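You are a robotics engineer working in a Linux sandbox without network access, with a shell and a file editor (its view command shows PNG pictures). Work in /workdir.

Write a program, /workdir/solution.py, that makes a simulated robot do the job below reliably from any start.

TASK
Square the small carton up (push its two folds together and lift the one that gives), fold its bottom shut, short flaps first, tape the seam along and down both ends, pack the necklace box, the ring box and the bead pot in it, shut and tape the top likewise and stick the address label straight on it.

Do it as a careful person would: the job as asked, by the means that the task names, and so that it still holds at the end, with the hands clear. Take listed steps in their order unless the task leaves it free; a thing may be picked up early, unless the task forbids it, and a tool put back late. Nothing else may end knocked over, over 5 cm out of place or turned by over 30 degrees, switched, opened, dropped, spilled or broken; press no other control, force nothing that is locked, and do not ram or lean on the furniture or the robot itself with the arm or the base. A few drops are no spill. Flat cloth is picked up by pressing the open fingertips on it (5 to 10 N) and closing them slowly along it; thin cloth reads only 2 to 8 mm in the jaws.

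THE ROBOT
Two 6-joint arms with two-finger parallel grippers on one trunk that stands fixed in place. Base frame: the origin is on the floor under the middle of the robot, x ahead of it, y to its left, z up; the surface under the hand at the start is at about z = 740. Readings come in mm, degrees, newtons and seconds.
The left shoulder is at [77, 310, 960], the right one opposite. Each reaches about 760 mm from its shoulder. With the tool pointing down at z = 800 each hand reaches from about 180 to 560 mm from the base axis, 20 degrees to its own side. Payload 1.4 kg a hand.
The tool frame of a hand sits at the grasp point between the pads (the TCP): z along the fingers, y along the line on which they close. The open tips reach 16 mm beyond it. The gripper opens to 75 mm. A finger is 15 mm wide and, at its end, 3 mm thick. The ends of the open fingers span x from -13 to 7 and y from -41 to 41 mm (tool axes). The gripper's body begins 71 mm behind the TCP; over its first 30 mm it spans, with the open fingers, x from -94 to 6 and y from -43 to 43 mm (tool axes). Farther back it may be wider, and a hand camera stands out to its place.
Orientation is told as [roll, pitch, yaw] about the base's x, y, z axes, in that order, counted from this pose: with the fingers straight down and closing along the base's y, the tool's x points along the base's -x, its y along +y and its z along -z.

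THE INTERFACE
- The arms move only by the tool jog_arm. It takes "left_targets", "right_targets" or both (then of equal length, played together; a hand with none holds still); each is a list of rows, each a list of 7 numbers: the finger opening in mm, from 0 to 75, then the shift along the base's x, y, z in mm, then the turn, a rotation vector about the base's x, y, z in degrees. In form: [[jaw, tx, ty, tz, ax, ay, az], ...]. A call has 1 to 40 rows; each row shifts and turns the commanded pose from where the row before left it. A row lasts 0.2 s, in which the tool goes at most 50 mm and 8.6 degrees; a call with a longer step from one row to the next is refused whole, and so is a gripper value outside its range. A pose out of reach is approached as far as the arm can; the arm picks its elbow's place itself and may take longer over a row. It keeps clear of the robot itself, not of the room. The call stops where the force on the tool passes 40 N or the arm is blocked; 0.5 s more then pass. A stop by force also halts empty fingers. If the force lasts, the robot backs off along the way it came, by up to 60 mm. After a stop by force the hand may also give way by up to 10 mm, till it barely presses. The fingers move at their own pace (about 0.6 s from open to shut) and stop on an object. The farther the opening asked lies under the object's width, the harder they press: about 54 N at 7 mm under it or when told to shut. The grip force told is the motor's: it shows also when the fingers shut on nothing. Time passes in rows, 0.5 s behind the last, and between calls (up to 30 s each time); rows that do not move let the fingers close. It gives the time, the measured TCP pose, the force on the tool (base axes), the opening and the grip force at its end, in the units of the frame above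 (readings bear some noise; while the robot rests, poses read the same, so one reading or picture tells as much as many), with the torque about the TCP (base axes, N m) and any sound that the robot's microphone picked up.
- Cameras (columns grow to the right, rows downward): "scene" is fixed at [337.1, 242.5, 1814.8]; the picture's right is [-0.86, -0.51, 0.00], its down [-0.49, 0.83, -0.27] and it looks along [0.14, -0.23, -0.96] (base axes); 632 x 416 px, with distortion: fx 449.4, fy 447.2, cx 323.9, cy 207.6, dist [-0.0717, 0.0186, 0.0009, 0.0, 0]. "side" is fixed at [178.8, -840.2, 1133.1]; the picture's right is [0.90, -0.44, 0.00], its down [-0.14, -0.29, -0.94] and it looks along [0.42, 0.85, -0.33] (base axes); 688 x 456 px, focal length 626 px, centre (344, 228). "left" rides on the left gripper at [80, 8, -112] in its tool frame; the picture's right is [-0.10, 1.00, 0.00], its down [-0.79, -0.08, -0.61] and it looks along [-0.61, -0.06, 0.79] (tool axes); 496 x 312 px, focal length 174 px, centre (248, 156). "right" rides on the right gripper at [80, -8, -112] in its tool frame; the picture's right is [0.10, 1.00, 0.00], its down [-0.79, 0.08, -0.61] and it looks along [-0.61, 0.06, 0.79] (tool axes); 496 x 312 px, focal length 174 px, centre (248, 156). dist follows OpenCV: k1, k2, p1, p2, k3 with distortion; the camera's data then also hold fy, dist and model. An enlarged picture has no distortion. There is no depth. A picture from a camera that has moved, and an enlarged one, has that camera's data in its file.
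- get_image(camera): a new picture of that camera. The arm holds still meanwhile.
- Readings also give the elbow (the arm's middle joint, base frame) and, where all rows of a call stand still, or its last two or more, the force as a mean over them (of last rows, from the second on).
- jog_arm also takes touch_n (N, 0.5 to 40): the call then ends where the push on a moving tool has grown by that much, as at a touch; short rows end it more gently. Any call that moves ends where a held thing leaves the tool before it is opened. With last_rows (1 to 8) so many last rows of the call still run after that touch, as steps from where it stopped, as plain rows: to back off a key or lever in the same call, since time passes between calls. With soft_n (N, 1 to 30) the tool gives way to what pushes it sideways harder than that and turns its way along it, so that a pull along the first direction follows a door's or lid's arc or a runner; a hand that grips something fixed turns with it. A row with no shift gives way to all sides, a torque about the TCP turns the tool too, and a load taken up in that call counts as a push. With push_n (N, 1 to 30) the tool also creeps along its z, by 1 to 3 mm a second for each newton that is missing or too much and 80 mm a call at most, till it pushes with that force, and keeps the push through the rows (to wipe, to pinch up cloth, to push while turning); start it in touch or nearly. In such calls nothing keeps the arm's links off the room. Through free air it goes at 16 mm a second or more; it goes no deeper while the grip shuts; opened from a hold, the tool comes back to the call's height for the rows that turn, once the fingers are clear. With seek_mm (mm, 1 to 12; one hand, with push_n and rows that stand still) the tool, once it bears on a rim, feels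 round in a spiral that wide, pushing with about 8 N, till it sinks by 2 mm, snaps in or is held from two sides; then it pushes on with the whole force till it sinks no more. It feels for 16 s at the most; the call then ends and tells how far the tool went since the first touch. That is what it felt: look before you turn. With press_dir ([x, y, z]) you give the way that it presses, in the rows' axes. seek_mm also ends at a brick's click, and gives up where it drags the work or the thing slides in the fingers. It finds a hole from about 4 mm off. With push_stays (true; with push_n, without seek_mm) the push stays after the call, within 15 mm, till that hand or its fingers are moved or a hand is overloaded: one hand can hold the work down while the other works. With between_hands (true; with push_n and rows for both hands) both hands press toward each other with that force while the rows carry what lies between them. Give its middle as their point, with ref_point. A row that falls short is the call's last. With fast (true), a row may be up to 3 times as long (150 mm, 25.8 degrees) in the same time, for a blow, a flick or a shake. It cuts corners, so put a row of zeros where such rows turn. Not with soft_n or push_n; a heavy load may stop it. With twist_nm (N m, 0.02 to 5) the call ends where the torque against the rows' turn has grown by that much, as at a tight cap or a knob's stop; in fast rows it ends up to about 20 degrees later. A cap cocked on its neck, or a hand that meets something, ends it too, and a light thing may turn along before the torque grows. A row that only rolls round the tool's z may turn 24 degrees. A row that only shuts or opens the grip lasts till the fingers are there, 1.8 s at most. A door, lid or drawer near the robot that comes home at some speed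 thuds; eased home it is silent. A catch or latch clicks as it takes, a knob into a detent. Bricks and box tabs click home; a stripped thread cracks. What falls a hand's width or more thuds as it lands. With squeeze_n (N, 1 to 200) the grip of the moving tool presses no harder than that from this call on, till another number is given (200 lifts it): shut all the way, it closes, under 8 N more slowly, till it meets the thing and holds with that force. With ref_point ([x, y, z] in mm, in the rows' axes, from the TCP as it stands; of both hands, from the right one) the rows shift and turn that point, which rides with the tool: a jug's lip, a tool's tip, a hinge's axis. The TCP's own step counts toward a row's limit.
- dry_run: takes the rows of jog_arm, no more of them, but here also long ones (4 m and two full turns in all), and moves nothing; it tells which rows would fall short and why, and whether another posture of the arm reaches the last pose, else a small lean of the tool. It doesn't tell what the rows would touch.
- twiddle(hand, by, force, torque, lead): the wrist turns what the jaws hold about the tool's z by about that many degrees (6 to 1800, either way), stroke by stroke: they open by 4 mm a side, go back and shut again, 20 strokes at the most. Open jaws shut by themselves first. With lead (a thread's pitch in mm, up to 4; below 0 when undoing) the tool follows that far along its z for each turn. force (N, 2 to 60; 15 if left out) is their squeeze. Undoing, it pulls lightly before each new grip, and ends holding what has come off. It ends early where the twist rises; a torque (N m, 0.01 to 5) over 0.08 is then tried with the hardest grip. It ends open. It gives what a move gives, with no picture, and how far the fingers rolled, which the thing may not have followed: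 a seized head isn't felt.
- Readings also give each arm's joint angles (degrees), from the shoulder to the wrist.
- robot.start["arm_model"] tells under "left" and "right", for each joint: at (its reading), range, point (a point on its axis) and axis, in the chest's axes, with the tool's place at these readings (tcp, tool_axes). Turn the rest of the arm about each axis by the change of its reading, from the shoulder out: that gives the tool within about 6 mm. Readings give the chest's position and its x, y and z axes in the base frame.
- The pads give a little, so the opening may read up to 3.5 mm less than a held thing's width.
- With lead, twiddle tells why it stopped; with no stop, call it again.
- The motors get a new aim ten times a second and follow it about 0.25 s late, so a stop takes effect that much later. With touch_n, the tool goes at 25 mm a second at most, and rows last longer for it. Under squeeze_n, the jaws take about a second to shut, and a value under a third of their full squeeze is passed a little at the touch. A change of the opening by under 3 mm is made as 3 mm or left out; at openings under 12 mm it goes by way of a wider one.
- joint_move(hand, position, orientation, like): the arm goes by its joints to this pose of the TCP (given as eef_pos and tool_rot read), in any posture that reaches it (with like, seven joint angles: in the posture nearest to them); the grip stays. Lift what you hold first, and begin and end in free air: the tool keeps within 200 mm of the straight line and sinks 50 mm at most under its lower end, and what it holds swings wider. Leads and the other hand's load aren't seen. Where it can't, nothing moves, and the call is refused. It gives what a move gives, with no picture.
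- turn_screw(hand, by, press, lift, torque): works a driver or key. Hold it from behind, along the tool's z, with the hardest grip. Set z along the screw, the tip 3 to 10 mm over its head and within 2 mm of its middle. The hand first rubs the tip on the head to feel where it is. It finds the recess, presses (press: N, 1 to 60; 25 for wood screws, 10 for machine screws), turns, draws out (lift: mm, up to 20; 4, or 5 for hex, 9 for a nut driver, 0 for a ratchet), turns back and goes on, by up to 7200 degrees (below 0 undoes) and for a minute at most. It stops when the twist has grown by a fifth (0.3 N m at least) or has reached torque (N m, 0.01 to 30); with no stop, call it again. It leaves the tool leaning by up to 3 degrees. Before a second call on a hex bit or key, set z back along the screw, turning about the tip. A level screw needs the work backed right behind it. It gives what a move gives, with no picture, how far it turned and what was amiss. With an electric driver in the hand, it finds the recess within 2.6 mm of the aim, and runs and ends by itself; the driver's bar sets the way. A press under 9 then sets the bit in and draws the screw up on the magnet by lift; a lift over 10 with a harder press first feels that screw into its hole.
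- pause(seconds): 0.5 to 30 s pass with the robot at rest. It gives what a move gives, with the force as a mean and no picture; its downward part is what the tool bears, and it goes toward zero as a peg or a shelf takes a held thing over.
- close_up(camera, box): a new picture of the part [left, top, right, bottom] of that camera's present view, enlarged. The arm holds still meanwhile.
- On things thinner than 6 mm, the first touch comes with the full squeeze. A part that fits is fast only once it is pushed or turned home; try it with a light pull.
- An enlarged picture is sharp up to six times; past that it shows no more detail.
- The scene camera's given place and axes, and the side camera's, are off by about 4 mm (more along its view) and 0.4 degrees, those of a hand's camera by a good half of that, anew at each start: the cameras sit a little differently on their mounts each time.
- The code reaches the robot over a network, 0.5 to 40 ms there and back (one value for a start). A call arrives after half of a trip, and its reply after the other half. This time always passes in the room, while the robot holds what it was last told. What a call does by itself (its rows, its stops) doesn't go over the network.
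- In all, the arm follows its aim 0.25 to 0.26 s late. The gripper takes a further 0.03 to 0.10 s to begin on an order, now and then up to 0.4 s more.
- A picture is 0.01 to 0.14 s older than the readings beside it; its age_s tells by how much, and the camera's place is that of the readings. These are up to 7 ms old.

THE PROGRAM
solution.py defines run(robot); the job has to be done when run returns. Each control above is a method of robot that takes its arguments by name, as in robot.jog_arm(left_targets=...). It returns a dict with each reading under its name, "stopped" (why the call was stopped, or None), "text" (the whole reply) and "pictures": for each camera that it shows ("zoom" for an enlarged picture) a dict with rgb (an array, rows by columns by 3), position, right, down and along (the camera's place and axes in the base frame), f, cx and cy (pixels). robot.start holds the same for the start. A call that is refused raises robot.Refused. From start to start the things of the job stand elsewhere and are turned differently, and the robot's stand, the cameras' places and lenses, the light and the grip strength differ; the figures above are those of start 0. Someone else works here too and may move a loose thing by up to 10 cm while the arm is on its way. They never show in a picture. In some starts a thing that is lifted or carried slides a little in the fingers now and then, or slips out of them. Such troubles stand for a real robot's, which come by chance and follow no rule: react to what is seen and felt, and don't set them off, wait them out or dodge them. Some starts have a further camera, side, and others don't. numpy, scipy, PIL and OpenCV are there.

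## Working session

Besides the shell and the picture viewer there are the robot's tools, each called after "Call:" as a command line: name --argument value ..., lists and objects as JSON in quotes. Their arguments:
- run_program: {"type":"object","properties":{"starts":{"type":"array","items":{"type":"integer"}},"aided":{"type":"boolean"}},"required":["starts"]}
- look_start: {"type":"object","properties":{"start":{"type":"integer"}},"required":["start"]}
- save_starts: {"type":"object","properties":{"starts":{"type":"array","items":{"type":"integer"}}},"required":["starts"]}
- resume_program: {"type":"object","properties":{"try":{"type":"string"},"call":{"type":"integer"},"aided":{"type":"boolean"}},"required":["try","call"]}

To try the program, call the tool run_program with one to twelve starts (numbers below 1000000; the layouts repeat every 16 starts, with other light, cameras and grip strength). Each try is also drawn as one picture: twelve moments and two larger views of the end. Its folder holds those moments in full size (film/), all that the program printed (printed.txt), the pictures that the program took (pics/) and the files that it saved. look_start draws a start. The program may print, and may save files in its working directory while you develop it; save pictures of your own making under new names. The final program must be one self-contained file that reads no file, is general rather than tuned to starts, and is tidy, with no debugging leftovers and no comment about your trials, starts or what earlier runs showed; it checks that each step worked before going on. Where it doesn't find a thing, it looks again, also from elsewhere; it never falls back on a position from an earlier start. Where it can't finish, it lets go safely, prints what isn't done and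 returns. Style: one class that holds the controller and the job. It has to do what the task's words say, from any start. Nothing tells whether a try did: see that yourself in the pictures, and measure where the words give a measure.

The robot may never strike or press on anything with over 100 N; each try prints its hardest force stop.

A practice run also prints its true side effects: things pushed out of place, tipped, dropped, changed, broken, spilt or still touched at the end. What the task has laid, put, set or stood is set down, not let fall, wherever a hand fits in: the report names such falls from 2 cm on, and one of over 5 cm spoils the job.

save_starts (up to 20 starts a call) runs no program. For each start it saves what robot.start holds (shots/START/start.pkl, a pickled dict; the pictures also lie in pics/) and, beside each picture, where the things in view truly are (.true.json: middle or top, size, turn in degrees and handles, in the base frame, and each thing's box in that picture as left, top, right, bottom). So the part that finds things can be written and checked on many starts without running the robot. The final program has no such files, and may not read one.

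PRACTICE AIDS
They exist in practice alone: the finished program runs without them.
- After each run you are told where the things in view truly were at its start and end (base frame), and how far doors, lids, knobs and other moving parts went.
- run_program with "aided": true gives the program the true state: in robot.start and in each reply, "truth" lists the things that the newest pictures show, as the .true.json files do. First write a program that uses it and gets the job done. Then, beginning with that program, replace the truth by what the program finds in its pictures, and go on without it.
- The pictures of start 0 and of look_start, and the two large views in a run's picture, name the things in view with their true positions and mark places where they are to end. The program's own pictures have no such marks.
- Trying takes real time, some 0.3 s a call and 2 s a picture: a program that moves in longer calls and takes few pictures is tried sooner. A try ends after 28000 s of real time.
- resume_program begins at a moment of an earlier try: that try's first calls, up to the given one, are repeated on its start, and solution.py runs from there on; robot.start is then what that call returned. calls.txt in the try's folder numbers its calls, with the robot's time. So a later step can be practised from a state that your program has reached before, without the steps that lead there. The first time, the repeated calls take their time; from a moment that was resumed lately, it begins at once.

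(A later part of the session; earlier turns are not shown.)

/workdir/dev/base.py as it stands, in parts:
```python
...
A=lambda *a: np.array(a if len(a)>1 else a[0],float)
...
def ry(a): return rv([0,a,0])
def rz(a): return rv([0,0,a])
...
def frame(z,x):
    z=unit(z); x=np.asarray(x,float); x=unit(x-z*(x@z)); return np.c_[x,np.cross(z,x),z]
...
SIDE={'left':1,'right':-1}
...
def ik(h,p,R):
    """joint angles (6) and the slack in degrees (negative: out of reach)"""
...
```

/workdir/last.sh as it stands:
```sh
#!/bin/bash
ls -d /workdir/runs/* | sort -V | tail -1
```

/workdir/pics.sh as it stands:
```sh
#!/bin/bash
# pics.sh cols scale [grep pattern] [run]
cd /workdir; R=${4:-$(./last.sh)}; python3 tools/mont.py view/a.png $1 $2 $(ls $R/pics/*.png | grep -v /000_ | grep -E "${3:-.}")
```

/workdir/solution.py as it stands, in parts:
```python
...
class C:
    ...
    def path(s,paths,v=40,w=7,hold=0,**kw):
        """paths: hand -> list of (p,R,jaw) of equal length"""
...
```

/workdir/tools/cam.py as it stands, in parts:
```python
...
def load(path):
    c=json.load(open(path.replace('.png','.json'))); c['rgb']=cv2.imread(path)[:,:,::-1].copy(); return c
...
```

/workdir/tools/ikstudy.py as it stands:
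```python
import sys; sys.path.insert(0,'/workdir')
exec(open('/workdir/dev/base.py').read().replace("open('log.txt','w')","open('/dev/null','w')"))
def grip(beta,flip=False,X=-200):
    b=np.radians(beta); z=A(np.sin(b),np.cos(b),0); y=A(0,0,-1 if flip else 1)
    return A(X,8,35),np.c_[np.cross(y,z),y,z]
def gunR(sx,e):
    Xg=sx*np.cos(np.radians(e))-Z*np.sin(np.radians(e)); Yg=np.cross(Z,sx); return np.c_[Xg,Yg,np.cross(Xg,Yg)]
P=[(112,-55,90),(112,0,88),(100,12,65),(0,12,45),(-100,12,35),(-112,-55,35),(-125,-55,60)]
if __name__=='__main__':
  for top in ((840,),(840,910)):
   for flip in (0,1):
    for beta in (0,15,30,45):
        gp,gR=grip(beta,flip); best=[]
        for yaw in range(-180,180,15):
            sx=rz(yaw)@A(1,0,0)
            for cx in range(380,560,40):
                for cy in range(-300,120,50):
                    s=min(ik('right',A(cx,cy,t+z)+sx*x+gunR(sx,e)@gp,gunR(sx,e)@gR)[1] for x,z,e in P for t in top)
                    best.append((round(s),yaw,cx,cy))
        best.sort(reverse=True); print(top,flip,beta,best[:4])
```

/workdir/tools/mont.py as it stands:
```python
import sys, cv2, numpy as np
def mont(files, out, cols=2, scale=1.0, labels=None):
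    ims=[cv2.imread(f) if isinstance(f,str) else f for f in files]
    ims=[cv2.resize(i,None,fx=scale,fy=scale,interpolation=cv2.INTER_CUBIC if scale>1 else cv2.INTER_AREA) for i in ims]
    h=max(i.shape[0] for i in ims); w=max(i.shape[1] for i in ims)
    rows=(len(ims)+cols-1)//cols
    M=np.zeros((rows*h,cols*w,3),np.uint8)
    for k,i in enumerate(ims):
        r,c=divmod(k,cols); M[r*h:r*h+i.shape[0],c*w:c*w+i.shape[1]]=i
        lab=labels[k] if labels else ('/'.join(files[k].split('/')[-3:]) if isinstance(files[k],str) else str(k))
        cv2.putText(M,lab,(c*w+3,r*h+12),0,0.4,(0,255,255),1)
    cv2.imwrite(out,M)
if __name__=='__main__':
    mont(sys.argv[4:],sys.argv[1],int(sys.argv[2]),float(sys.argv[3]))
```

Call:
run_program --starts '[2]' --aided true

```text
start 2: the program ran to its end; ended at 103 s after 18 calls; force stops 0; side effects: none; picture: runs/020_start2/film.png
truly, at the start (base frame, mm): small carton middle [438.0, -122.0, 742.0], turned -90.0 degrees; necklace box middle [497.0, 101.0, 753.0], turned 110.0 degrees; small carton inside top [394.0, -122.0, 813.0], turned -90.0 degrees; ring box middle [560.0, 265.0, 758.0], turned 19.0 degrees; bead pot middle [370.0, 194.0, 767.0], turned -110.0 degrees; address label middle [660.0, 131.0, 815.0], turned -120.0 degrees; small carton left bottom flap middle [356.0, -91.0, 748.0], turned to 0.0 degrees (shut 90.0, open 0.0); small carton front bottom flap middle [352.0, -122.0, 742.0], turned to 0.0 degrees (shut 90.0, open 0.0); small carton left wall middle [439.0, -92.0, 748.0], turned to 2.0 degrees (shut 90.0, open 0.0); small carton back bottom flap middle [351.0, -261.0, 751.0], turned to 0.0 degrees (shut 90.0, open 0.0); small carton right bottom flap middle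 [355.0, -292.0, 744.0], turned to -0.0 degrees (shut 90.0, open 0.0); small carton back wall middle [437.0, -262.0, 751.0], turned to 178.0 degrees (shut 90.0, open 0.0); small carton left top flap middle [521.0, -93.0, 748.0], turned to 0.0 degrees (shut 90.0, open 0.0); small carton right wall middle [437.0, -293.0, 744.0], turned to 2.0 degrees (shut 90.0, open 0.0); small carton front top flap middle [525.0, -123.0, 742.0], turned to 0.0 degrees (shut 90.0, open 0.0); small carton back top flap middle [524.0, -263.0, 751.0], turned to 0.0 degrees (shut 90.0, open 0.0)
truly, at the end (base frame, mm): small carton middle [457.0, -77.0, 742.0], turned -89.0 degrees; necklace box middle [497.0, 103.0, 753.0], turned 110.0 degrees; small carton inside top [412.0, -78.0, 813.0], turned -89.0 degrees; ring box middle [560.0, 265.0, 758.0], turned 19.0 degrees; bead pot middle [370.0, 194.0, 767.0], turned -110.0 degrees; address label middle [660.0, 131.0, 815.0], turned -120.0 degrees; small carton left wall middle [455.0, -2.0, 809.0], turned to 67.7 degrees (shut 90.0, open 0.0); small carton left bottom flap middle [373.0, -4.0, 809.0], turned to -0.0 degrees (shut 90.0, open 0.0); small carton left top flap middle [537.0, -1.0, 809.0], turned to 1.4 degrees (shut 90.0, open 0.0); small carton right wall middle [460.0, -205.0, 808.0], turned to 67.7 degrees (shut 90.0, open 0.0); small carton right bottom flap middle [377.0, -207.0, 808.0], turned to -0.0 degrees (shut 90.0, open 0.0); small carton right top flap middle [542.0, -203.0, 808.0], turned to -0.0 degrees (shut 90.0, open 0.0); small carton back wall middle [458.0, -130.0, 875.0], turned to 112.3 degrees (shut 90.0, open 0.0); small carton back bottom flap middle [372.0, -132.0, 875.0], turned to 0.0 degrees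 (shut 90.0, open 0.0); small carton back top flap middle [544.0, -128.0, 875.0], turned to 0.0 degrees (shut 90.0, open 0.0); small carton front bottom flap middle [370.0, -79.0, 742.0], turned to 0.5 degrees (shut 90.0, open 0.0)
truly, parts that move: small carton left bottom flap turns from 90 (shut) to 0 (open) degrees: 0 at the start, 0 to 0 on the way, -0 at the end; small carton front bottom flap turns from 90 (shut) to 0 (open) degrees: 0 at the start, 0 to 0.5 on the way, 0.5 at the end; small carton left wall turns from 90 (shut) to 0 (open) degrees: 2 at the start, 2 to 123.9 on the way, 67.7 at the end; small carton back bottom flap turns from 90 (shut) to 0 (open) degrees: 0 at the start, 0 to 0 on the way, 0 at the end; small carton right bottom flap turns from 90 (shut) to 0 (open) degrees: -0 at the start, -0 to -0 on the way, -0 at the end; small carton back wall turns from 90 (shut) to 0 (open) degrees: 178 at the start, 56.1 to 178 on the way, 112.3 at the end; small carton left top flap turns from 90 (shut) to 0 (open) degrees: 0 at the start, 0 to 3.7 on the way, 1.4 at the end; small carton right wall turns from 90 (shut) to 0 (open) degrees: 2 at the start, 2 to 123.9 on the way, 67.7 at the end
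```

```bash
cd /workdir && cat $(./last.sh)/log.txt | cut -c1-100; ./pics.sh 3 0.7 zoom
```

```text
90 c=[444.0, -122.0, 743.0] yaw=-91.0 tilt=1 walls=90.0,90.0,90.0 bot(l,r,f,b)=[-0.0, -0.0, 0.0, -0.
#6  l tip=[438.3 -19.8 744. ] dp=[ 9.9 -4.5 20.8] dr=2.8 F=[1.1 1.4 4.6] w=0.0 
#6  r tip=[ 438.5 -229.9  878.6] dp=[-2.8 -9.   5.1] dr=2.0 F=[-2.1 -3.   2.6] w=0.0 
free c=[444.0, -121.0, 742.0] yaw=-91.0 tilt=0 walls=40.5,139.5,40.5 bot(l,r,f,b)=[-0.0, -0.0, 0.0, 
#8  l tip=[438.7 -19.2 743.2] dp=[ 13.6 -15.   29. ] dr=5.2 F=[0.1 1.8 7. ] w=0.0 
#8  r tip=[ 440.4 -351.4  799.4] dp=[-0.3  2.   2.8] dr=0.7 F=[-0.5  0.9  0.8] w=0.0 
98 c=[443.0, -124.0, 743.0] yaw=-92.0 tilt=1 walls=101.0,79.0,101.0 bot(l,r,f,b)=[0.0, -0.0, 0.5, 0.
#10  l tip=[438.4 -19.9 744.1] dp=[ 9.9 -4.7 20.7] dr=2.9 F=[-0.7  2.4  5.2] w=0.0 
#10  r tip=[ 431.1 -213.8  867.7] dp=[ -7.4 -19.5  12.4] dr=5.0 F=[-2.6 -5.3  1. ] w=0.0 
left away c=[443.0, -120.0, 742.0] yaw=-91.0 tilt=0 walls=101.7,78.3,101.7 bot(l,r,f,b)=[-0.0, -0.0,
#12  l tip=[437.4  78.3 857.8] dp=[-0.5 -0.8 -3.2] dr=0.7 F=[-0.5 -0.4 -0.8] w=0.0 
#12  r tip=[ 433.3 -206.9  867.2] dp=[ -5.5 -12.7  11.9] dr=4.1 F=[-1.5 -1.4  2.8] w=0.0 
   IK right [ 437.4 -132.9  848.7] [-45.4 -15.4  -2. ] [ 36.   67.3  41.2  94.8 132.5  53.6] -6.8
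   IK right [ 429.  -119.2  830.9] [-50.9 -15.7  -1.7] [ 38.7  84.7  14.  112.9 134.6  61.1] -24.9
   IK right [ 421.6 -109.5  809.4] [-50.9 -15.8  -1.7] [ 40.1  87.2  14.  111.6 133.9  62.8] -23.6
   ! right hand out of reach, approached as far as the arm can: row 7 (row 7: joint 4 at its end (1 
148 c=[450.0, -116.0, 742.0] yaw=-89.0 tilt=0 walls=123.9,56.1,123.9 bot(l,r,f,b)=[-0.0, -0.0, 0.5, 
#14  l tip=[437.4  78.  858.5] dp=[-0.5 -1.1 -2.5] dr=0.6 F=[ 0.7 -0.1 -0.6] w=0.0 
#14  r tip=[ 440.4 -156.3  850.2] dp=[ 16.  -35.7  52. ] dr=7.6 F=[-3.1 -1.5  2.6] w=0.0 
   IK right [ 437.  -130.6  858.1] [-48. -15.  -0.] [ 36.9  69.9  35.4 100.1 134.3  54.1] -12.1
free c=[457.0, -77.0, 742.0] yaw=-89.0 tilt=0 walls=67.7,112.3,67.7 bot(l,r,f,b)=[-0.0, -0.0, 0.5, 0
#16  l tip=[437.7  78.1 858.7] dp=[-0.3 -1.  -2.3] dr=0.5 F=[ 0.1  0.7 -0.7] w=0.0 
#16  r tip=[ 454.9 -311.   911.7] dp=[ 14.7 -33.6  41.9] dr=7.3 F=[ 0.7  1.3 -0.2] w=0.0 
```

View /workdir/view/a.png

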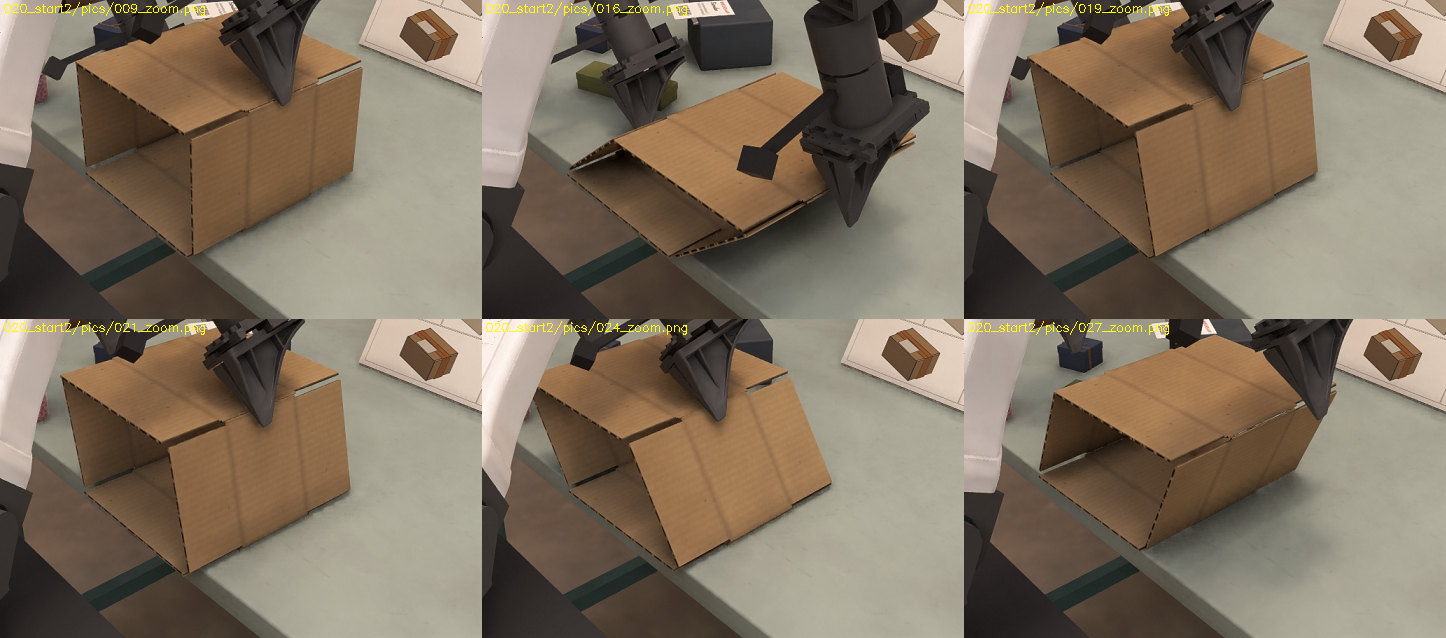

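```bash
cd /workdir && cat > tools/ik3.py <<'E'
exec(open('/workdir/tools/ikstudy.py').read().split("if __name__")[0])
# flip by pinch of the upper long flap; frame: ex along seam (to the right), f forward
def pinchflip(h,cx,cy,yaw,az,sg,th,end=90):
    Q=rz(yaw+90); hh=70*np.sin(np.radians(th)); off=70*np.cos(np.radians(th))
    z=rz(az)@A(1,0,0); R0=np.c_[np.cross(Z*sg,z),Z*sg,z]; p0=A(-95,-off*.0,hh)
    out=[]
    for a,zc in ((0,743+hh),(0,830),(30,885),(60,885),(end,885),(end,862)):
        out.append(ik(h,A(cx,cy,zc)+Q@ry(a)@p0,Q@ry(a)@R0)[1])
    return min(out)
for h in SIDE:
  for cx,cy,yaw in ((440,-160,-90),(480,-200,-90),(440,-160,-70),(480,-250,-70),(420,-100,-70),(480,-160,-55)):
    b=sorted(((round(pinchflip(h,cx,cy,yaw,az,sg,53)),az,sg) for az in range(-75,76,15) for sg in (1,-1)),reverse=True); print(h,cx,cy,yaw,b[:3])
print('two hand')
def press(h,cx,cy,yaw,psi,p0,kind,zs):
    Q=rz(yaw+90); s=SIDE[h]; inw=A(0,-s,0); out=[]
    for a,zc in zs:
        f=ry(p0+a)@A(1,0,0); z=np.cos(np.radians(psi))*f+np.sin(np.radians(psi))*inw
        R=Q@frame(z,inw*kind); out.append(ik(h,A(cx,cy,zc)-Q@inw*103-R@TIP,R)[1])
    return min(out)
zs=((0,845),(0,870),(30,890),(60,890),(90,840),(90,812))
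for cx,cy,yaw in ((440,-160,-90),(480,-200,-90),(440,-160,-70),(480,-250,-70),(420,-100,-70),(480,-160,-55),(420,-100,-90)):
    print(cx,cy,yaw,[sorted(((round(press(h,cx,cy,yaw,psi,p0,k,zs)),psi,p0,k) for psi in (45,55,65) for p0 in range(-45,46,15) for k in (1,-1)),reverse=True)[:2] for h in SIDE])
E
python3 tools/ik3.py
```

```text
left 440 -160 -90 [(-2, -60, 1), (-4, -75, 1), (-17, -30, -1)]
left 480 -200 -90 [(-3, -75, 1), (-22, -45, -1), (-25, -60, 1)]
left 440 -160 -70 [(11, -60, 1), (5, -75, 1), (-3, -45, 1)]
left 480 -250 -70 [(8, -75, 1), (-16, -60, 1), (-39, -30, -1)]
left 420 -100 -70 [(5, -45, 1), (-2, -60, 1), (-8, -30, 1)]
left 480 -160 -55 [(25, -60, 1), (19, -75, 1), (-5, -45, 1)]
right 440 -160 -90 [(-22, 75, 1), (-27, -30, -1), (-28, -15, -1)]
right 480 -200 -90 [(-15, 75, 1), (-22, 60, 1), (-24, -30, -1)]
right 440 -160 -70 [(-26, -45, -1), (-27, 45, 1), (-40, 30, 1)]
right 480 -250 -70 [(-13, -75, -1), (-24, -60, -1), (-25, 30, 1)]
right 420 -100 -70 [(-22, 60, 1), (-27, -30, -1), (-30, -45, -1)]
right 480 -160 -55 [(-12, -75, -1), (-22, -60, -1), (-26, 15, 1)]
two hand
440 -160 -90 [[(21, 55, 30, -1), (18, 65, 30, -1)], [(10, 45, 15, 1), (6, 55, 15, 1)]]
480 -200 -90 [[(17, 65, 30, -1), (15, 55, 15, -1)], [(0, 55, 0, 1), (-7, 45, 15, 1)]]
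440 -160 -70 [[(38, 45, 30, -1), (31, 45, 45, -1)], [(-7, 45, 0, 1), (-28, 45, 0, -1)]]
480 -250 -70 [[(38, 65, 45, -1), (37, 55, 30, -1)], [(-39, 45, 15, 1), (-45, 55, 15, 1)]]
420 -100 -70 [[(29, 45, 45, -1), (28, 45, 30, -1)], [(-1, 55, 0, 1), (-5, 45, 0, 1)]]
480 -160 -55 [[(43, 55, 45, -1), (43, 45, 30, -1)], [(-48, 45, 15, -1), (-54, 45, 15, 1)]]
420 -100 -90 [[(20, 45, 30, -1), (16, 55, 30, -1)], [(15, 55, 15, 1), (9, 65, 15, 1)]]
```

```bash
mkdir -p /workdir/src && cd /workdir && cat > src/00_head.py <<'E'
import re
from collections import namedtuple

import cv2
import numpy as np
from scipy.spatial.transform import Rotation

# Units are mm, degrees and newtons, in the robot's base frame.
X, Y, Z = np.eye(3)
NONE = np.zeros(3)
DOWN = np.diag([-1.0, 1.0, -1.0])           # tool axes with the fingers straight down
TIP = np.array([0.0, 0.0, 16.0])            # the fingertips in the tool's frame
SIDE = {"left": 1, "right": -1}

# The arms: link lengths, joint ranges and joint stiffness (N m / rad).
UPPER, FORE, LINK = 264.0, np.hypot(245, 60), 74.0
BEND = np.degrees(np.arctan2(60, 245))
HAND = np.array([44.0, 0.0, 166.3])
RANGE = np.array([[-148, 173], [-88, 118], [2, 175], [-88, 88], [2, 178], [-118, 118]], float)
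STIFF = np.array([80.0, 80.0, 80.0, 10.0, 10.0, 10.0])

# Where a hand is wanted: TCP, tool axes, opening, and the force and the torque about the TCP that it exerts.
Way = namedtuple("Way", "p R jaw force torque")


class Trouble(Exception):
    """A step has failed."""


def vec(*values):
    return np.array(values, float)


def unit(v):
    return v / np.linalg.norm(v)


def sin(degrees):
    return np.sin(np.radians(degrees))


def cos(degrees):
    return np.cos(np.radians(degrees))


def heading(v):
    return np.degrees(np.arctan2(v[1], v[0]))


def turn(axis, degrees=1.0):
    """The matrix of a turn about an axis, or of a rotation vector in degrees."""
    return cv2.Rodrigues(np.radians(np.asarray(axis, float) * degrees))[0]


def turn_vector(R):
    return np.degrees(Rotation.from_matrix(R).as_rotvec())


def axes(z, x):
    """Tool axes with the fingers along z and the camera's side towards x."""
    z = unit(z)
    x = unit(x - z * (x @ z))
    return np.column_stack([x, np.cross(z, x), z])


def joints_for(hand, p, R):
    """The joint angles for a tool pose, and how far inside the arm's reach it is (below 0: outside)."""
    side = SIDE[hand]
    wrist = p - R @ HAND - vec(60, 300 * side, 960)
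    swing = heading(wrist)
    local = turn(Z, -swing) @ R
    pitch = np.degrees(np.arctan2(-local[2, 2], local[0, 2]))
    yaw = np.degrees(np.arcsin(np.clip(local[1, 2], -1, 1)))
    rest = (turn(Y, pitch) @ turn(Z, yaw)).T @ local
    roll = np.degrees(np.arctan2(rest[2, 1], rest[1, 1]))
    out, up = np.hypot(*wrist[:2]) - 20 - LINK * cos(pitch), wrist[2] + LINK * sin(pitch)
    span = np.hypot(out, up)
    elbow = np.degrees(np.arccos(np.clip((span ** 2 - UPPER ** 2 - FORE ** 2) / (2 * UPPER * FORE), -1, 1)))
    shoulder = np.degrees(np.arctan2(out, up) - np.arctan2(FORE * sin(elbow), UPPER + FORE * cos(elbow)))
    q = vec(-side * swing, shoulder, elbow + BEND, pitch - (shoulder + elbow + BEND - 90), 90 + side * yaw, -side * roll)
    return q, min((q - RANGE[:, 0]).min(), (RANGE[:, 1] - q).min(), (UPPER + FORE - span) / 2)


def chain(hand, q):
    """Points on the six joints' axes, those axes, the TCP and the tool axes at some joint angles."""
    side = SIDE[hand]
    base, R1 = vec(60, 300 * side, 960), turn(Z, -side * q[0])
    shoulder = base + R1 @ vec(20, 0, 0)
    elbow = shoulder + R1 @ turn(Y, q[1]) @ vec(0, 0, UPPER)
    R3 = R1 @ turn(Y, q[1] + q[2] - 90)
    fourth = elbow + R3 @ vec(245, 0, 60)
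    R4 = R3 @ turn(Y, q[3])
    wrist = fourth + R4 @ vec(LINK, 0, 0)
    R = R4 @ turn(Z, side * (q[4] - 90)) @ turn(X, -side * q[5]) @ turn(Y, 90)
    points = np.array([base, shoulder, elbow, fourth, wrist, wrist])
    hinges = np.array([-side * Z, R1[:, 1], R1[:, 1], R1[:, 1], side * R4[:, 2], -side * R[:, 2]])
    return points, hinges, wrist + R @ HAND, R


def command_for(hand, way):
    """The pose to ask of the soft arm so that it comes to lie, and to push, as the way says."""
    q, _ = joints_for(hand, way.p, way.R)
    points, hinges, p, _ = chain(hand, q)
    torques = np.cross(hinges, p - points) @ way.force / 1000 + hinges @ way.torque
    q = np.clip(q + np.degrees(torques / STIFF), RANGE[:, 0] + 1.5, RANGE[:, 1] - 1.5)
    q[2] = max(q[2], BEND + 6)
    return chain(hand, q)[2:]


def touch(point, R, jaw=0.0, push=NONE, at=TIP):
    """The way that brings the tool's point `at` to a point and pushes there."""
    lever = R @ at
    return Way(point - lever, R, jaw, np.asarray(push, float), np.cross(lever, push) / 1000)


def between(a, b, share):
    R = turn(turn_vector(b.R @ a.R.T), share) @ a.R
    return Way(a.p + (b.p - a.p) * share, R, b.jaw, a.force + (b.force - a.force) * share,
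               a.torque + (b.torque - a.torque) * share)

E
cat > src/10_motion.py <<'E'

class Packer:
    def __init__(self, robot):
        self.robot = robot
        self.read = dict(robot.start)
        self.asked, self.way = {}, {}
        for hand in SIDE:
            self.take_over(hand, min(75.0, self.read[hand + "_width"]))

    # ---------------------------------------------------------------- moving

    def call(self, name, **arguments):
        reply = getattr(self.robot, name)(**arguments)
        self.read.update(reply)
        return reply

    def pose(self, hand):
        turned = Rotation.from_euler("xyz", self.read[hand + "_tool_rot"], degrees=True).as_matrix()
        return np.array(self.read[hand + "_eef_pos"], float), turned @ DOWN

    def tip(self, hand):
        p, R = self.pose(hand)
        return p + R @ TIP

    def take_over(self, hand, jaw):
        """Go on from where the hand is, as the robot does after a stop."""
        self.asked[hand] = self.pose(hand)
        self.way[hand] = Way(*self.pose(hand), jaw, NONE, NONE)

    def move(self, left=None, right=None, speed=200.0, spin=40.0, rest=0, **options):
        """Take the hands through their ways together, on straight lines. False if they were stopped."""
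        plans = {hand: [ways] if isinstance(ways, Way) else list(ways)
                 for hand, ways in (("left", left), ("right", right)) if ways is not None}
        stations = {hand: [(self.way[hand], self.asked[hand])] for hand in plans}
        for k in range(max(map(len, plans.values()))):
            legs = {hand: (stations[hand][-1][0], plans[hand][min(k, len(plans[hand]) - 1)]) for hand in plans}
            count = max(max(np.linalg.norm(b.p - a.p) / (0.2 * speed), np.linalg.norm(b.force - a.force) / 3,
                            np.linalg.norm(turn_vector(b.R @ a.R.T)) / (0.2 * spin)) for a, b in legs.values())
            count = max(1, int(np.ceil(count - 1e-6)))
            for step in range(1, count + 1):
                self.add_station(stations, {hand: between(*legs[hand], step / count) for hand in plans})
        for _ in range(rest):
            for line in stations.values():
                line.append(line[-1])
        total = len(stations[next(iter(plans))]) - 1
        return all(self.play({hand: line[first:first + 41] for hand, line in stations.items()}, options)
                   for first in range(0, total, 40))

    @staticmethod
    def add_station(stations, ways):
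        """Append one step for each hand, cut into as many rows as the robot's limits ask for."""
        goals = {hand: command_for(hand, way) for hand, way in ways.items()}
        starts = {hand: stations[hand][-1][1] for hand in ways}
        steps = {hand: (goals[hand][0] - starts[hand][0], turn_vector(goals[hand][1] @ starts[hand][1].T)) for hand in ways}
        count = int(max(max(np.linalg.norm(shift) / 49, np.linalg.norm(twist) / 8.5) for shift, twist in steps.values())) + 1
        for hand, (shift, twist) in steps.items():
            p, R = starts[hand]
            stations[hand] += [(ways[hand], (p + shift * k / count, turn(twist, k / count) @ R)) for k in range(1, count + 1)]

    def play(self, stations, options):
        rows = {hand + "_targets": [[float(way.jaw), *map(float, p - p0), *map(float, turn_vector(R @ R0.T))]
                                    for (_, (p0, R0)), (way, (p, R)) in zip(line, line[1:])]
                for hand, line in stations.items()}
        reply = self.call("jog_arm", **rows, **options)
        short = re.search(r"out of reach[^\n]*?row (\d+)", reply["text"])
        for hand, line in stations.items():
            self.way[hand], self.asked[hand] = line[min(int(short.group(1)), len(line) - 1) if short else -1]
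            if reply["stopped"]:
                self.take_over(hand, self.way[hand].jaw)
        return not reply["stopped"] and not short

    def swing(self, hand, goal):
        """The ways to a goal along which every joint turns evenly."""
        start = self.way[hand]
        q0, q1 = joints_for(hand, start.p, start.R)[0], joints_for(hand, goal.p, goal.R)[0]
        count = int(np.abs(q1 - q0).max() / 12) + 1
        ways = []
        for share in np.arange(1, count + 1) / count:
            p, R = chain(hand, q0 + (q1 - q0) * share)[2:]
            ways.append(between(start, goal, share)._replace(p=p, R=R))
        return ways

    def shifted(self, hand, by, **changes):
        return self.way[hand]._replace(p=self.way[hand].p + by, **changes)

    def slack(self, hand):
        """The hand's present way without its push."""
        return self.way[hand]._replace(force=NONE, torque=NONE)
E
cat > src/90_dev.py <<'E'


# ======================================================================== development only
import os, pickle, json
np.set_printoptions(precision=1, suppress=True, linewidth=170)
_log = open('log.txt', 'w')
def log(*a): print(*a, file=_log, flush=True)
class Dev(Packer):
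    def __init__(self, robot):
        self.n = 0; self.truth = {}; self.cams = dict(robot.start.get('pictures') or {})
        super().__init__(robot); self.note(robot.start)
    def note(self, r):
        for t in r.get('truth') or []: self.truth[t['name']] = dict(t, n=self.n)
    def call(self, name, **kw):
        self.n += 1; r = super().call(name, **kw); self.note(r)
        if name == 'get_image': self.cams[kw['camera']] = r['pictures'][kw['camera']]
        if name == 'jog_arm':
            for l in r['text'].split('\n'):
                if l and not l.startswith(('time_s', 'left_', 'right_', 'chest', 'truth', 'stops so far')) and 'joints allow' not in l: log(f'   !#{self.n}', l[:230])
        return r
    def move(self, left=None, right=None, **kw):
        for h, ws in (('left', left), ('right', right)):
            for w in ([] if ws is None else [ws] if isinstance(ws, Way) else ws):
                q, sl = joints_for(h, w.p, w.R)
                if sl < 1.5: log(f'   IK#{self.n+1}', h, w.p, q, round(sl, 1))
        return super().move(left, right, **kw)
    def show(self, tag='', hands=SIDE):
        for h in hands:
            p, R = self.pose(h); w = self.way[h]
            log(f"#{self.n} {tag} {h[0]} tip={self.tip(h)} err={p+R@TIP-w.p-w.R@TIP} dr={np.linalg.norm(turn_vector(R@w.R.T)):.1f} F={-np.array(self.read[h+'_ft_force'])} want={w.force} w={self.read[h+'_width']}")
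    def pic(self, cam): return self.call('get_image', camera=cam)['pictures'][cam]
    def peek(self, cam, P, size):
        if cam not in self.cams: self.pic(cam)
        c = self.cams[cam]; d = P - c['position']; z = d @ c['along']; u = c['cx'] + c['f'] * (d @ c['right']) / z; v = c['cy'] + c['f'] * (d @ c['down']) / z
        k = c['f'] * size / 2 / z; H, W = c['rgb'].shape[:2]
        return self.call('close_up', camera=cam, box=[int(max(0, u - k * W / H)), int(max(0, v - k)), int(min(W, u + k * W / H)), int(min(H, v + k))])['pictures']['zoom']
    def ang(self):
        T = self.truth; g = lambda n: T.get('small carton ' + n, {}).get('now'); c = T.get('small carton', {})
        return f"c={c.get('centre')} yaw={c.get('yaw')} tilt={c.get('tilt')} wall={g('left wall')} bot(lrfb)={[g(x+' bottom flap') for x in ('left','right','front','back')]} top={[g(x+' top flap') for x in ('left','right','front','back')]}"
    def save(self, name, **kw):
        pickle.dump(({k: v for k, v in self.__dict__.items() if k != 'robot'}, kw), open(f'/workdir/ck/{name}.pkl', 'wb')); log('CHECKPOINT', name, os.path.basename(os.getcwd()), self.n)
    def restore(self, name):
        d, kw = pickle.load(open(f'/workdir/ck/{name}.pkl', 'rb')); self.__dict__.update(d); return kw
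    def true_frame(self):
        """centre of the wall ring, seam direction (left wall to right wall), direction to the top flaps"""
        T = {k[13:]: np.array(t['centre']) for k, t in self.truth.items() if k.startswith('small carton') and 'centre' in t and t['n'] == self.n}
        P = {k[13:]: np.array(t['pivot']) for k, t in self.truth.items() if k.endswith('flap') and t['n'] == self.n}
        M = {'': (0, 0, -68.5), 'back wall': (0, 0, 68.5), 'left wall': (-98.5, 0, 0), 'right wall': (98.5, 0, 0)}
        a = [M[k] for k in M if k in T]; b = [T[k] for k in M if k in T]
        for k, p in P.items():
            s, e, _ = k.split(); m = M['' if s == 'front' else s + ' wall']; a.append((m[0], (47 if s in ('left', 'right') else 50.5) * (1 if e == 'top' else -1), m[2])); b.append(p)
        a, b = np.array(a, float), np.array(b, float); R = Rotation.align_vectors(b - b.mean(0), a - a.mean(0))[0].as_matrix()
        return b.mean(0) - R @ a.mean(0), R[:, 0], R[:, 1]
E
cat > mk.sh <<'E'
#!/bin/bash
cd /workdir; cat src/[0-8]*.py src/90_dev.py "$@" > solution.py; python3 -m py_compile solution.py
E
cat > dev/t0.py <<'E'
def square(c):
    t=c.truth['small carton']; o=vec(*t['centre'][:2],740); Q=turn(Z,t['yaw']+90); ex=-Q@Y
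    RL=lambda lean:Q@turn(Y,-5)@turn(X,-lean)@DOWN; RR=lambda over:Q@turn(Y,-15)@turn(X,2-over)@DOWN
    a=o-ex*115; b=o+ex*255
    c.move(touch(a+Z*100,RL(35)),touch(b+Z*100,RR(0)))
    c.move([touch(a+Z*12,RL(35)),touch(a,RL(35),push=-5*Z)],[touch(b+Z*12,RR(0)),touch(b,RR(0),push=-2*Z)],speed=80)
    a=o-ex*101+Z; b=o+ex*243
    c.move(touch(a,RL(35),push=ex*8-Z*5),touch(b,RR(0),push=-ex*8-Z),speed=25)
    d=ex*343+Z*14; u=unit(d)
    c.move([touch(a,RL(35),push=u*F-Z*(6+F*.1)) for F in (12,25)],[touch(a+d,RR(0),push=-u*F+Z*.4) for F in (12,25)],speed=30,rest=2)
    def arc(th,F,V=0):
        d=ex*(204+140*cos(th))+Z*(140*sin(th)-3); u=unit(d)
        return touch(a,RL(np.interp(th,[60,105],[35,48])),push=u*F-Z*6),touch(a+d,RR(min(th,100)*.1),push=-u*F-Z*V)
    c.move(*zip(*[arc(*w) for w in ((12,20),(18,14),(25,9),(40,5),(60,3),(80,2),(95,2,1),(110,2,2))]),speed=60)
    c.peek('side',o+ex*50+Z*50,350); log('110',c.ang()); c.show()
    c.move([c.slack('left'),touch(a-ex*90+Z*70,RL(48)),touch(a-ex*190+Z*150,RL(35))])
    c.move(right=[arc(*w)[1] for w in ((125,1,3),(137,1,3),(149,1,3))],speed=60,rest=2)
    c.peek('side',o+ex*50+Z*50,350); log('149',c.ang()); c.show()
    c.move(right=[arc(*w)[1] for w in ((135,0),(120,0),(100,0),(80,0))],speed=80); c.move(right=c.shifted('right',ex*30+Z*40))
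    c.peek('side',o+ex*50+Z*50,350); log('free',c.ang())
def flip(c,o,ex,h0,h1,goal,sense=1):
    """turn by 90 about the seam; sense 1: the top goes away from the robot"""
    f=np.cross(Z,ex); ax=-ex
    def ways(a,centre,gap,F):
        p=45+a if sense>0 else 135-a
        z=cos(45)*(turn(ax,p)@f)+sin(45)*ex
        RR=turn(ax,-20)@turn(f,-38)@np.column_stack([-f,ax,-Z])
        return touch(centre-ex*(101+gap),axes(z,-ex),60,ex*F,at=vec(-6,0,16)),touch(centre+ex*(101+gap),RR,0,-ex*F)
    c0=vec(*o[:2],740+h0); c1=vec(*goal[:2],740+h1); top=740+np.hypot(h0,h1)+14
    L,R=ways(0,c0+Z*100,40,0); c.move(c.swing('left',L),c.swing('right',R))
    c.move(*zip(ways(0,c0,25,0),ways(0,c0,8,0)),speed=120); c.move(*ways(0,c0,0,8),speed=30,rest=1); c.show('held'); c.peek('side',c0,400)
    def at(a):
        p=c0+(c1-c0)*a/90; p[2]=740+h0*cos(a)+h1*sin(a)+16; return ways(a,p,0,8)
    c.move(*zip(*[at(a) for a in (0,15,30,45)]),speed=100); c.show('45'); c.peek('side',c0,400); log(c.ang())
    c.move(*zip(*[at(a) for a in (60,75,90)]),speed=100); c.show('90'); c.peek('side',c0,400); log(c.ang())
    c.move(*ways(90,c1-Z*4,0,8),speed=40); c.move(*zip(ways(90,c1,0,0),ways(90,c1,30,0),ways(90,c1+Z*140,50,0)),speed=120); c.peek('side',c0,400); log('set',c.ang())
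E
cat > dev/e10.py <<'E'
def run(robot):
    c=Dev(robot); square(c); c.pic('scene'); o,ex,up=c.true_frame(); log(o,ex.round(2).tolist(),up.round(2).tolist()); c.save('sq2')
    ex=unit(ex*vec(1,1,0)); flip(c,o,ex,70,122,vec(450,-140,0)); c.pic('scene'); c.save('up2')
E
./mk.sh dev/t0.py dev/e10.py
```

```text
(no output)
```

Call:
run_program --starts '[2]' --aided true

```text
start 2: the program crashed; ended at 25 s after 13 calls; force stops 0; side effects: none; picture: runs/021_start2/film.png
truly, at the start (base frame, mm): small carton middle [438.0, -122.0, 742.0], turned -90.0 degrees; necklace box middle [497.0, 101.0, 753.0], turned 110.0 degrees; small carton inside top [394.0, -122.0, 813.0], turned -90.0 degrees; ring box middle [560.0, 265.0, 758.0], turned 19.0 degrees; bead pot middle [370.0, 194.0, 767.0], turned -110.0 degrees; address label middle [660.0, 131.0, 815.0], turned -120.0 degrees; small carton left bottom flap middle [356.0, -91.0, 748.0], turned to 0.0 degrees (shut 90.0, open 0.0); small carton front bottom flap middle [352.0, -122.0, 742.0], turned to 0.0 degrees (shut 90.0, open 0.0); small carton left wall middle [439.0, -92.0, 748.0], turned to 2.0 degrees (shut 90.0, open 0.0); small carton back bottom flap middle [351.0, -261.0, 751.0], turned to 0.0 degrees (shut 90.0, open 0.0); small carton right bottom flap middle [355.0, -292.0, 744.0], turned to -0.0 degrees (shut 90.0, open 0.0); small carton back wall middle [437.0, -262.0, 751.0], turned to 178.0 degrees (shut 90.0, open 0.0); small carton left top flap middle [521.0, -93.0, 748.0], turned to 0.0 degrees (shut 90.0, open 0.0); small carton right wall middle [437.0, -293.0, 744.0], turned to 2.0 degrees (shut 90.0, open 0.0); small carton front top flap middle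 [525.0, -123.0, 742.0], turned to 0.0 degrees (shut 90.0, open 0.0); small carton back top flap middle [524.0, -263.0, 751.0], turned to 0.0 degrees (shut 90.0, open 0.0)
truly, at the end (base frame, mm): small carton middle [438.0, 60.0, 763.0], turned -90.0 degrees; necklace box middle [491.0, 166.0, 753.0], turned 106.0 degrees; small carton inside top [393.0, 52.0, 834.0], turned -90.0 degrees; ring box middle [560.0, 265.0, 758.0], turned 19.0 degrees; bead pot middle [370.0, 194.0, 767.0], turned -110.0 degrees; address label middle [660.0, 131.0, 815.0], turned -120.0 degrees; small carton left wall middle [438.0, 89.0, 773.0], turned to 2.0 degrees (shut 90.0, open 0.0); small carton left bottom flap middle [356.0, 89.0, 772.0], turned to 0.3 degrees (shut 90.0, open 0.0); small carton left top flap middle [520.0, 89.0, 774.0], turned to 0.2 degrees (shut 90.0, open 0.0); small carton front bottom flap middle [352.0, 59.0, 762.0], turned to -0.3 degrees (shut 90.0, open 0.0); small carton front top flap middle [525.0, 60.0, 764.0], turned to -0.2 degrees (shut 90.0, open 0.0); small carton right wall middle [439.0, -110.0, 747.0], turned to 2.0 degrees (shut 90.0, open 0.0); small carton right bottom flap middle [356.0, -110.0, 747.0], turned to 0.5 degrees (shut 90.0, open 0.0); small carton right top flap middle [521.0, -110.0, 749.0], turned to 0.4 degrees (shut 90.0, open 0.0); small carton back wall middle [439.0, -81.0, 757.0], turned to 178.0 degrees (shut 90.0, open 0.0); small carton back bottom flap middle [352.0, -81.0, 757.0], turned to -1.2 degrees (shut 90.0, open 0.0)
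truly, parts that move: small carton left bottom flap turns from 90 (shut) to 0 (open) degrees: 0 at the start, 0 to 0.3 on the way, 0.3 at the end; small carton front bottom flap turns from 90 (shut) to 0 (open) degrees: 0 at the start, -0.3 to 0 on the way, -0.3 at the end; small carton left wall turns from 90 (shut) to 0 (open) degrees: 2 at the start, 2 to 2.1 on the way, 2 at the end; small carton back bottom flap turns from 90 (shut) to 0 (open) degrees: 0 at the start, -1.2 to 0 on the way, -1.2 at the end; small carton right bottom flap turns from 90 (shut) to 0 (open) degrees: -0 at the start, -0 to 0.5 on the way, 0.5 at the end; small carton back wall turns from 90 (shut) to 0 (open) degrees: 178 at the start, 178 to 178 on the way, 178 at the end; small carton left top flap turns from 90 (shut) to 0 (open) degrees: 0 at the start, 0 to 0.2 on the way, 0.2 at the end; small carton right wall turns from 90 (shut) to 0 (open) degrees: 2 at the start, 2 to 2 on the way, 2 at the end
Traceback (most recent call last):
  File "solution.py", line 299, in run
    c=Dev(robot); square(c); c.pic('scene'); o,ex,up=c.true_frame(); log(o,ex.round(2).tolist(),up.round(2).tolist()); c.save('sq2')
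                                                                                                                       ~~~~~~^^^^^^^
  File "solution.py", line 249, in save
    pickle.dump(({k: v for k, v in self.__dict__.items() if k != 'robot'}, kw), open(f'/workdir/ck/{name}.pkl', 'wb')); log('CHECKPOINT', name, os.path.basename(os.getcwd()), self.n)
    ~~~~~~~~~~~^^^^^^^^^^^^^^^^^^^^^^^^^^^^^^^^^^^^^^^^^^^^^^^^^^^^^^^^^^^^^^^^^^^^^^^^^^^^^^^^^^^^^^^^^^^^^^^^^^^^^^^
_pickle.PicklingError: Can't pickle <class '<run_path>.Way'>: import of module '<run_path>' failed
```

```bash
cd /workdir && cat $(./last.sh)/log.txt | cut -c1-160; ./pics.sh 4 0.6 zoom
```

```text
110 c=[446.0, -86.0, 792.0] yaw=-90.0 tilt=30 wall=2.1 bot(lrfb)=[0.0, -0.0, 0.0, 0.0] top=[0.0, -0.0, 0.0, 0.0]
#6  l tip=[439.7   0.6 746. ] err=[ 1.7 21.6  5. ] dr=2.3 F=[  2.1 -13.5 -11.6] want=[ 0.  -1.5 -4.7] w=0.0
#6  r tip=[ 442.3 -286.9  909.5] err=[   4.3 -109.8   39.9] dr=22.7 F=[  0.8  22.1 -13. ] want=[ 0.   1.5 -3.3] w=0.0
   !#7 heard: thud
149 c=[438.0, 60.0, 763.0] yaw=-90.0 tilt=6 wall=2.0 bot(lrfb)=[0.3, 0.5, -0.3, -1.2] top=[0.2, 0.4, 0.0, -0.1]
#9  l tip=[435.8 167.4 890.7] err=[-2.2 -1.6 -0.3] dr=0.3 F=[-0.8 -0.4  0.5] want=[0. 0. 0.] w=0.0
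#9  r tip=[ 431.1 -102.   800.9] err=[-6.9  3.  -9.3] dr=1.9 F=[ 0.2  1.4 -0.1] want=[ 0.   0.8 -3.6] w=0.0
free c=[438.0, 60.0, 763.0] yaw=-90.0 tilt=6 wall=2.0 bot(lrfb)=[0.3, 0.5, -0.3, -1.2] top=[0.2, 0.4, -0.2, -0.1]
[437.4  -7.  766.7] [0.1, -0.88, -0.46] [0.98, 0.01, 0.19]
```

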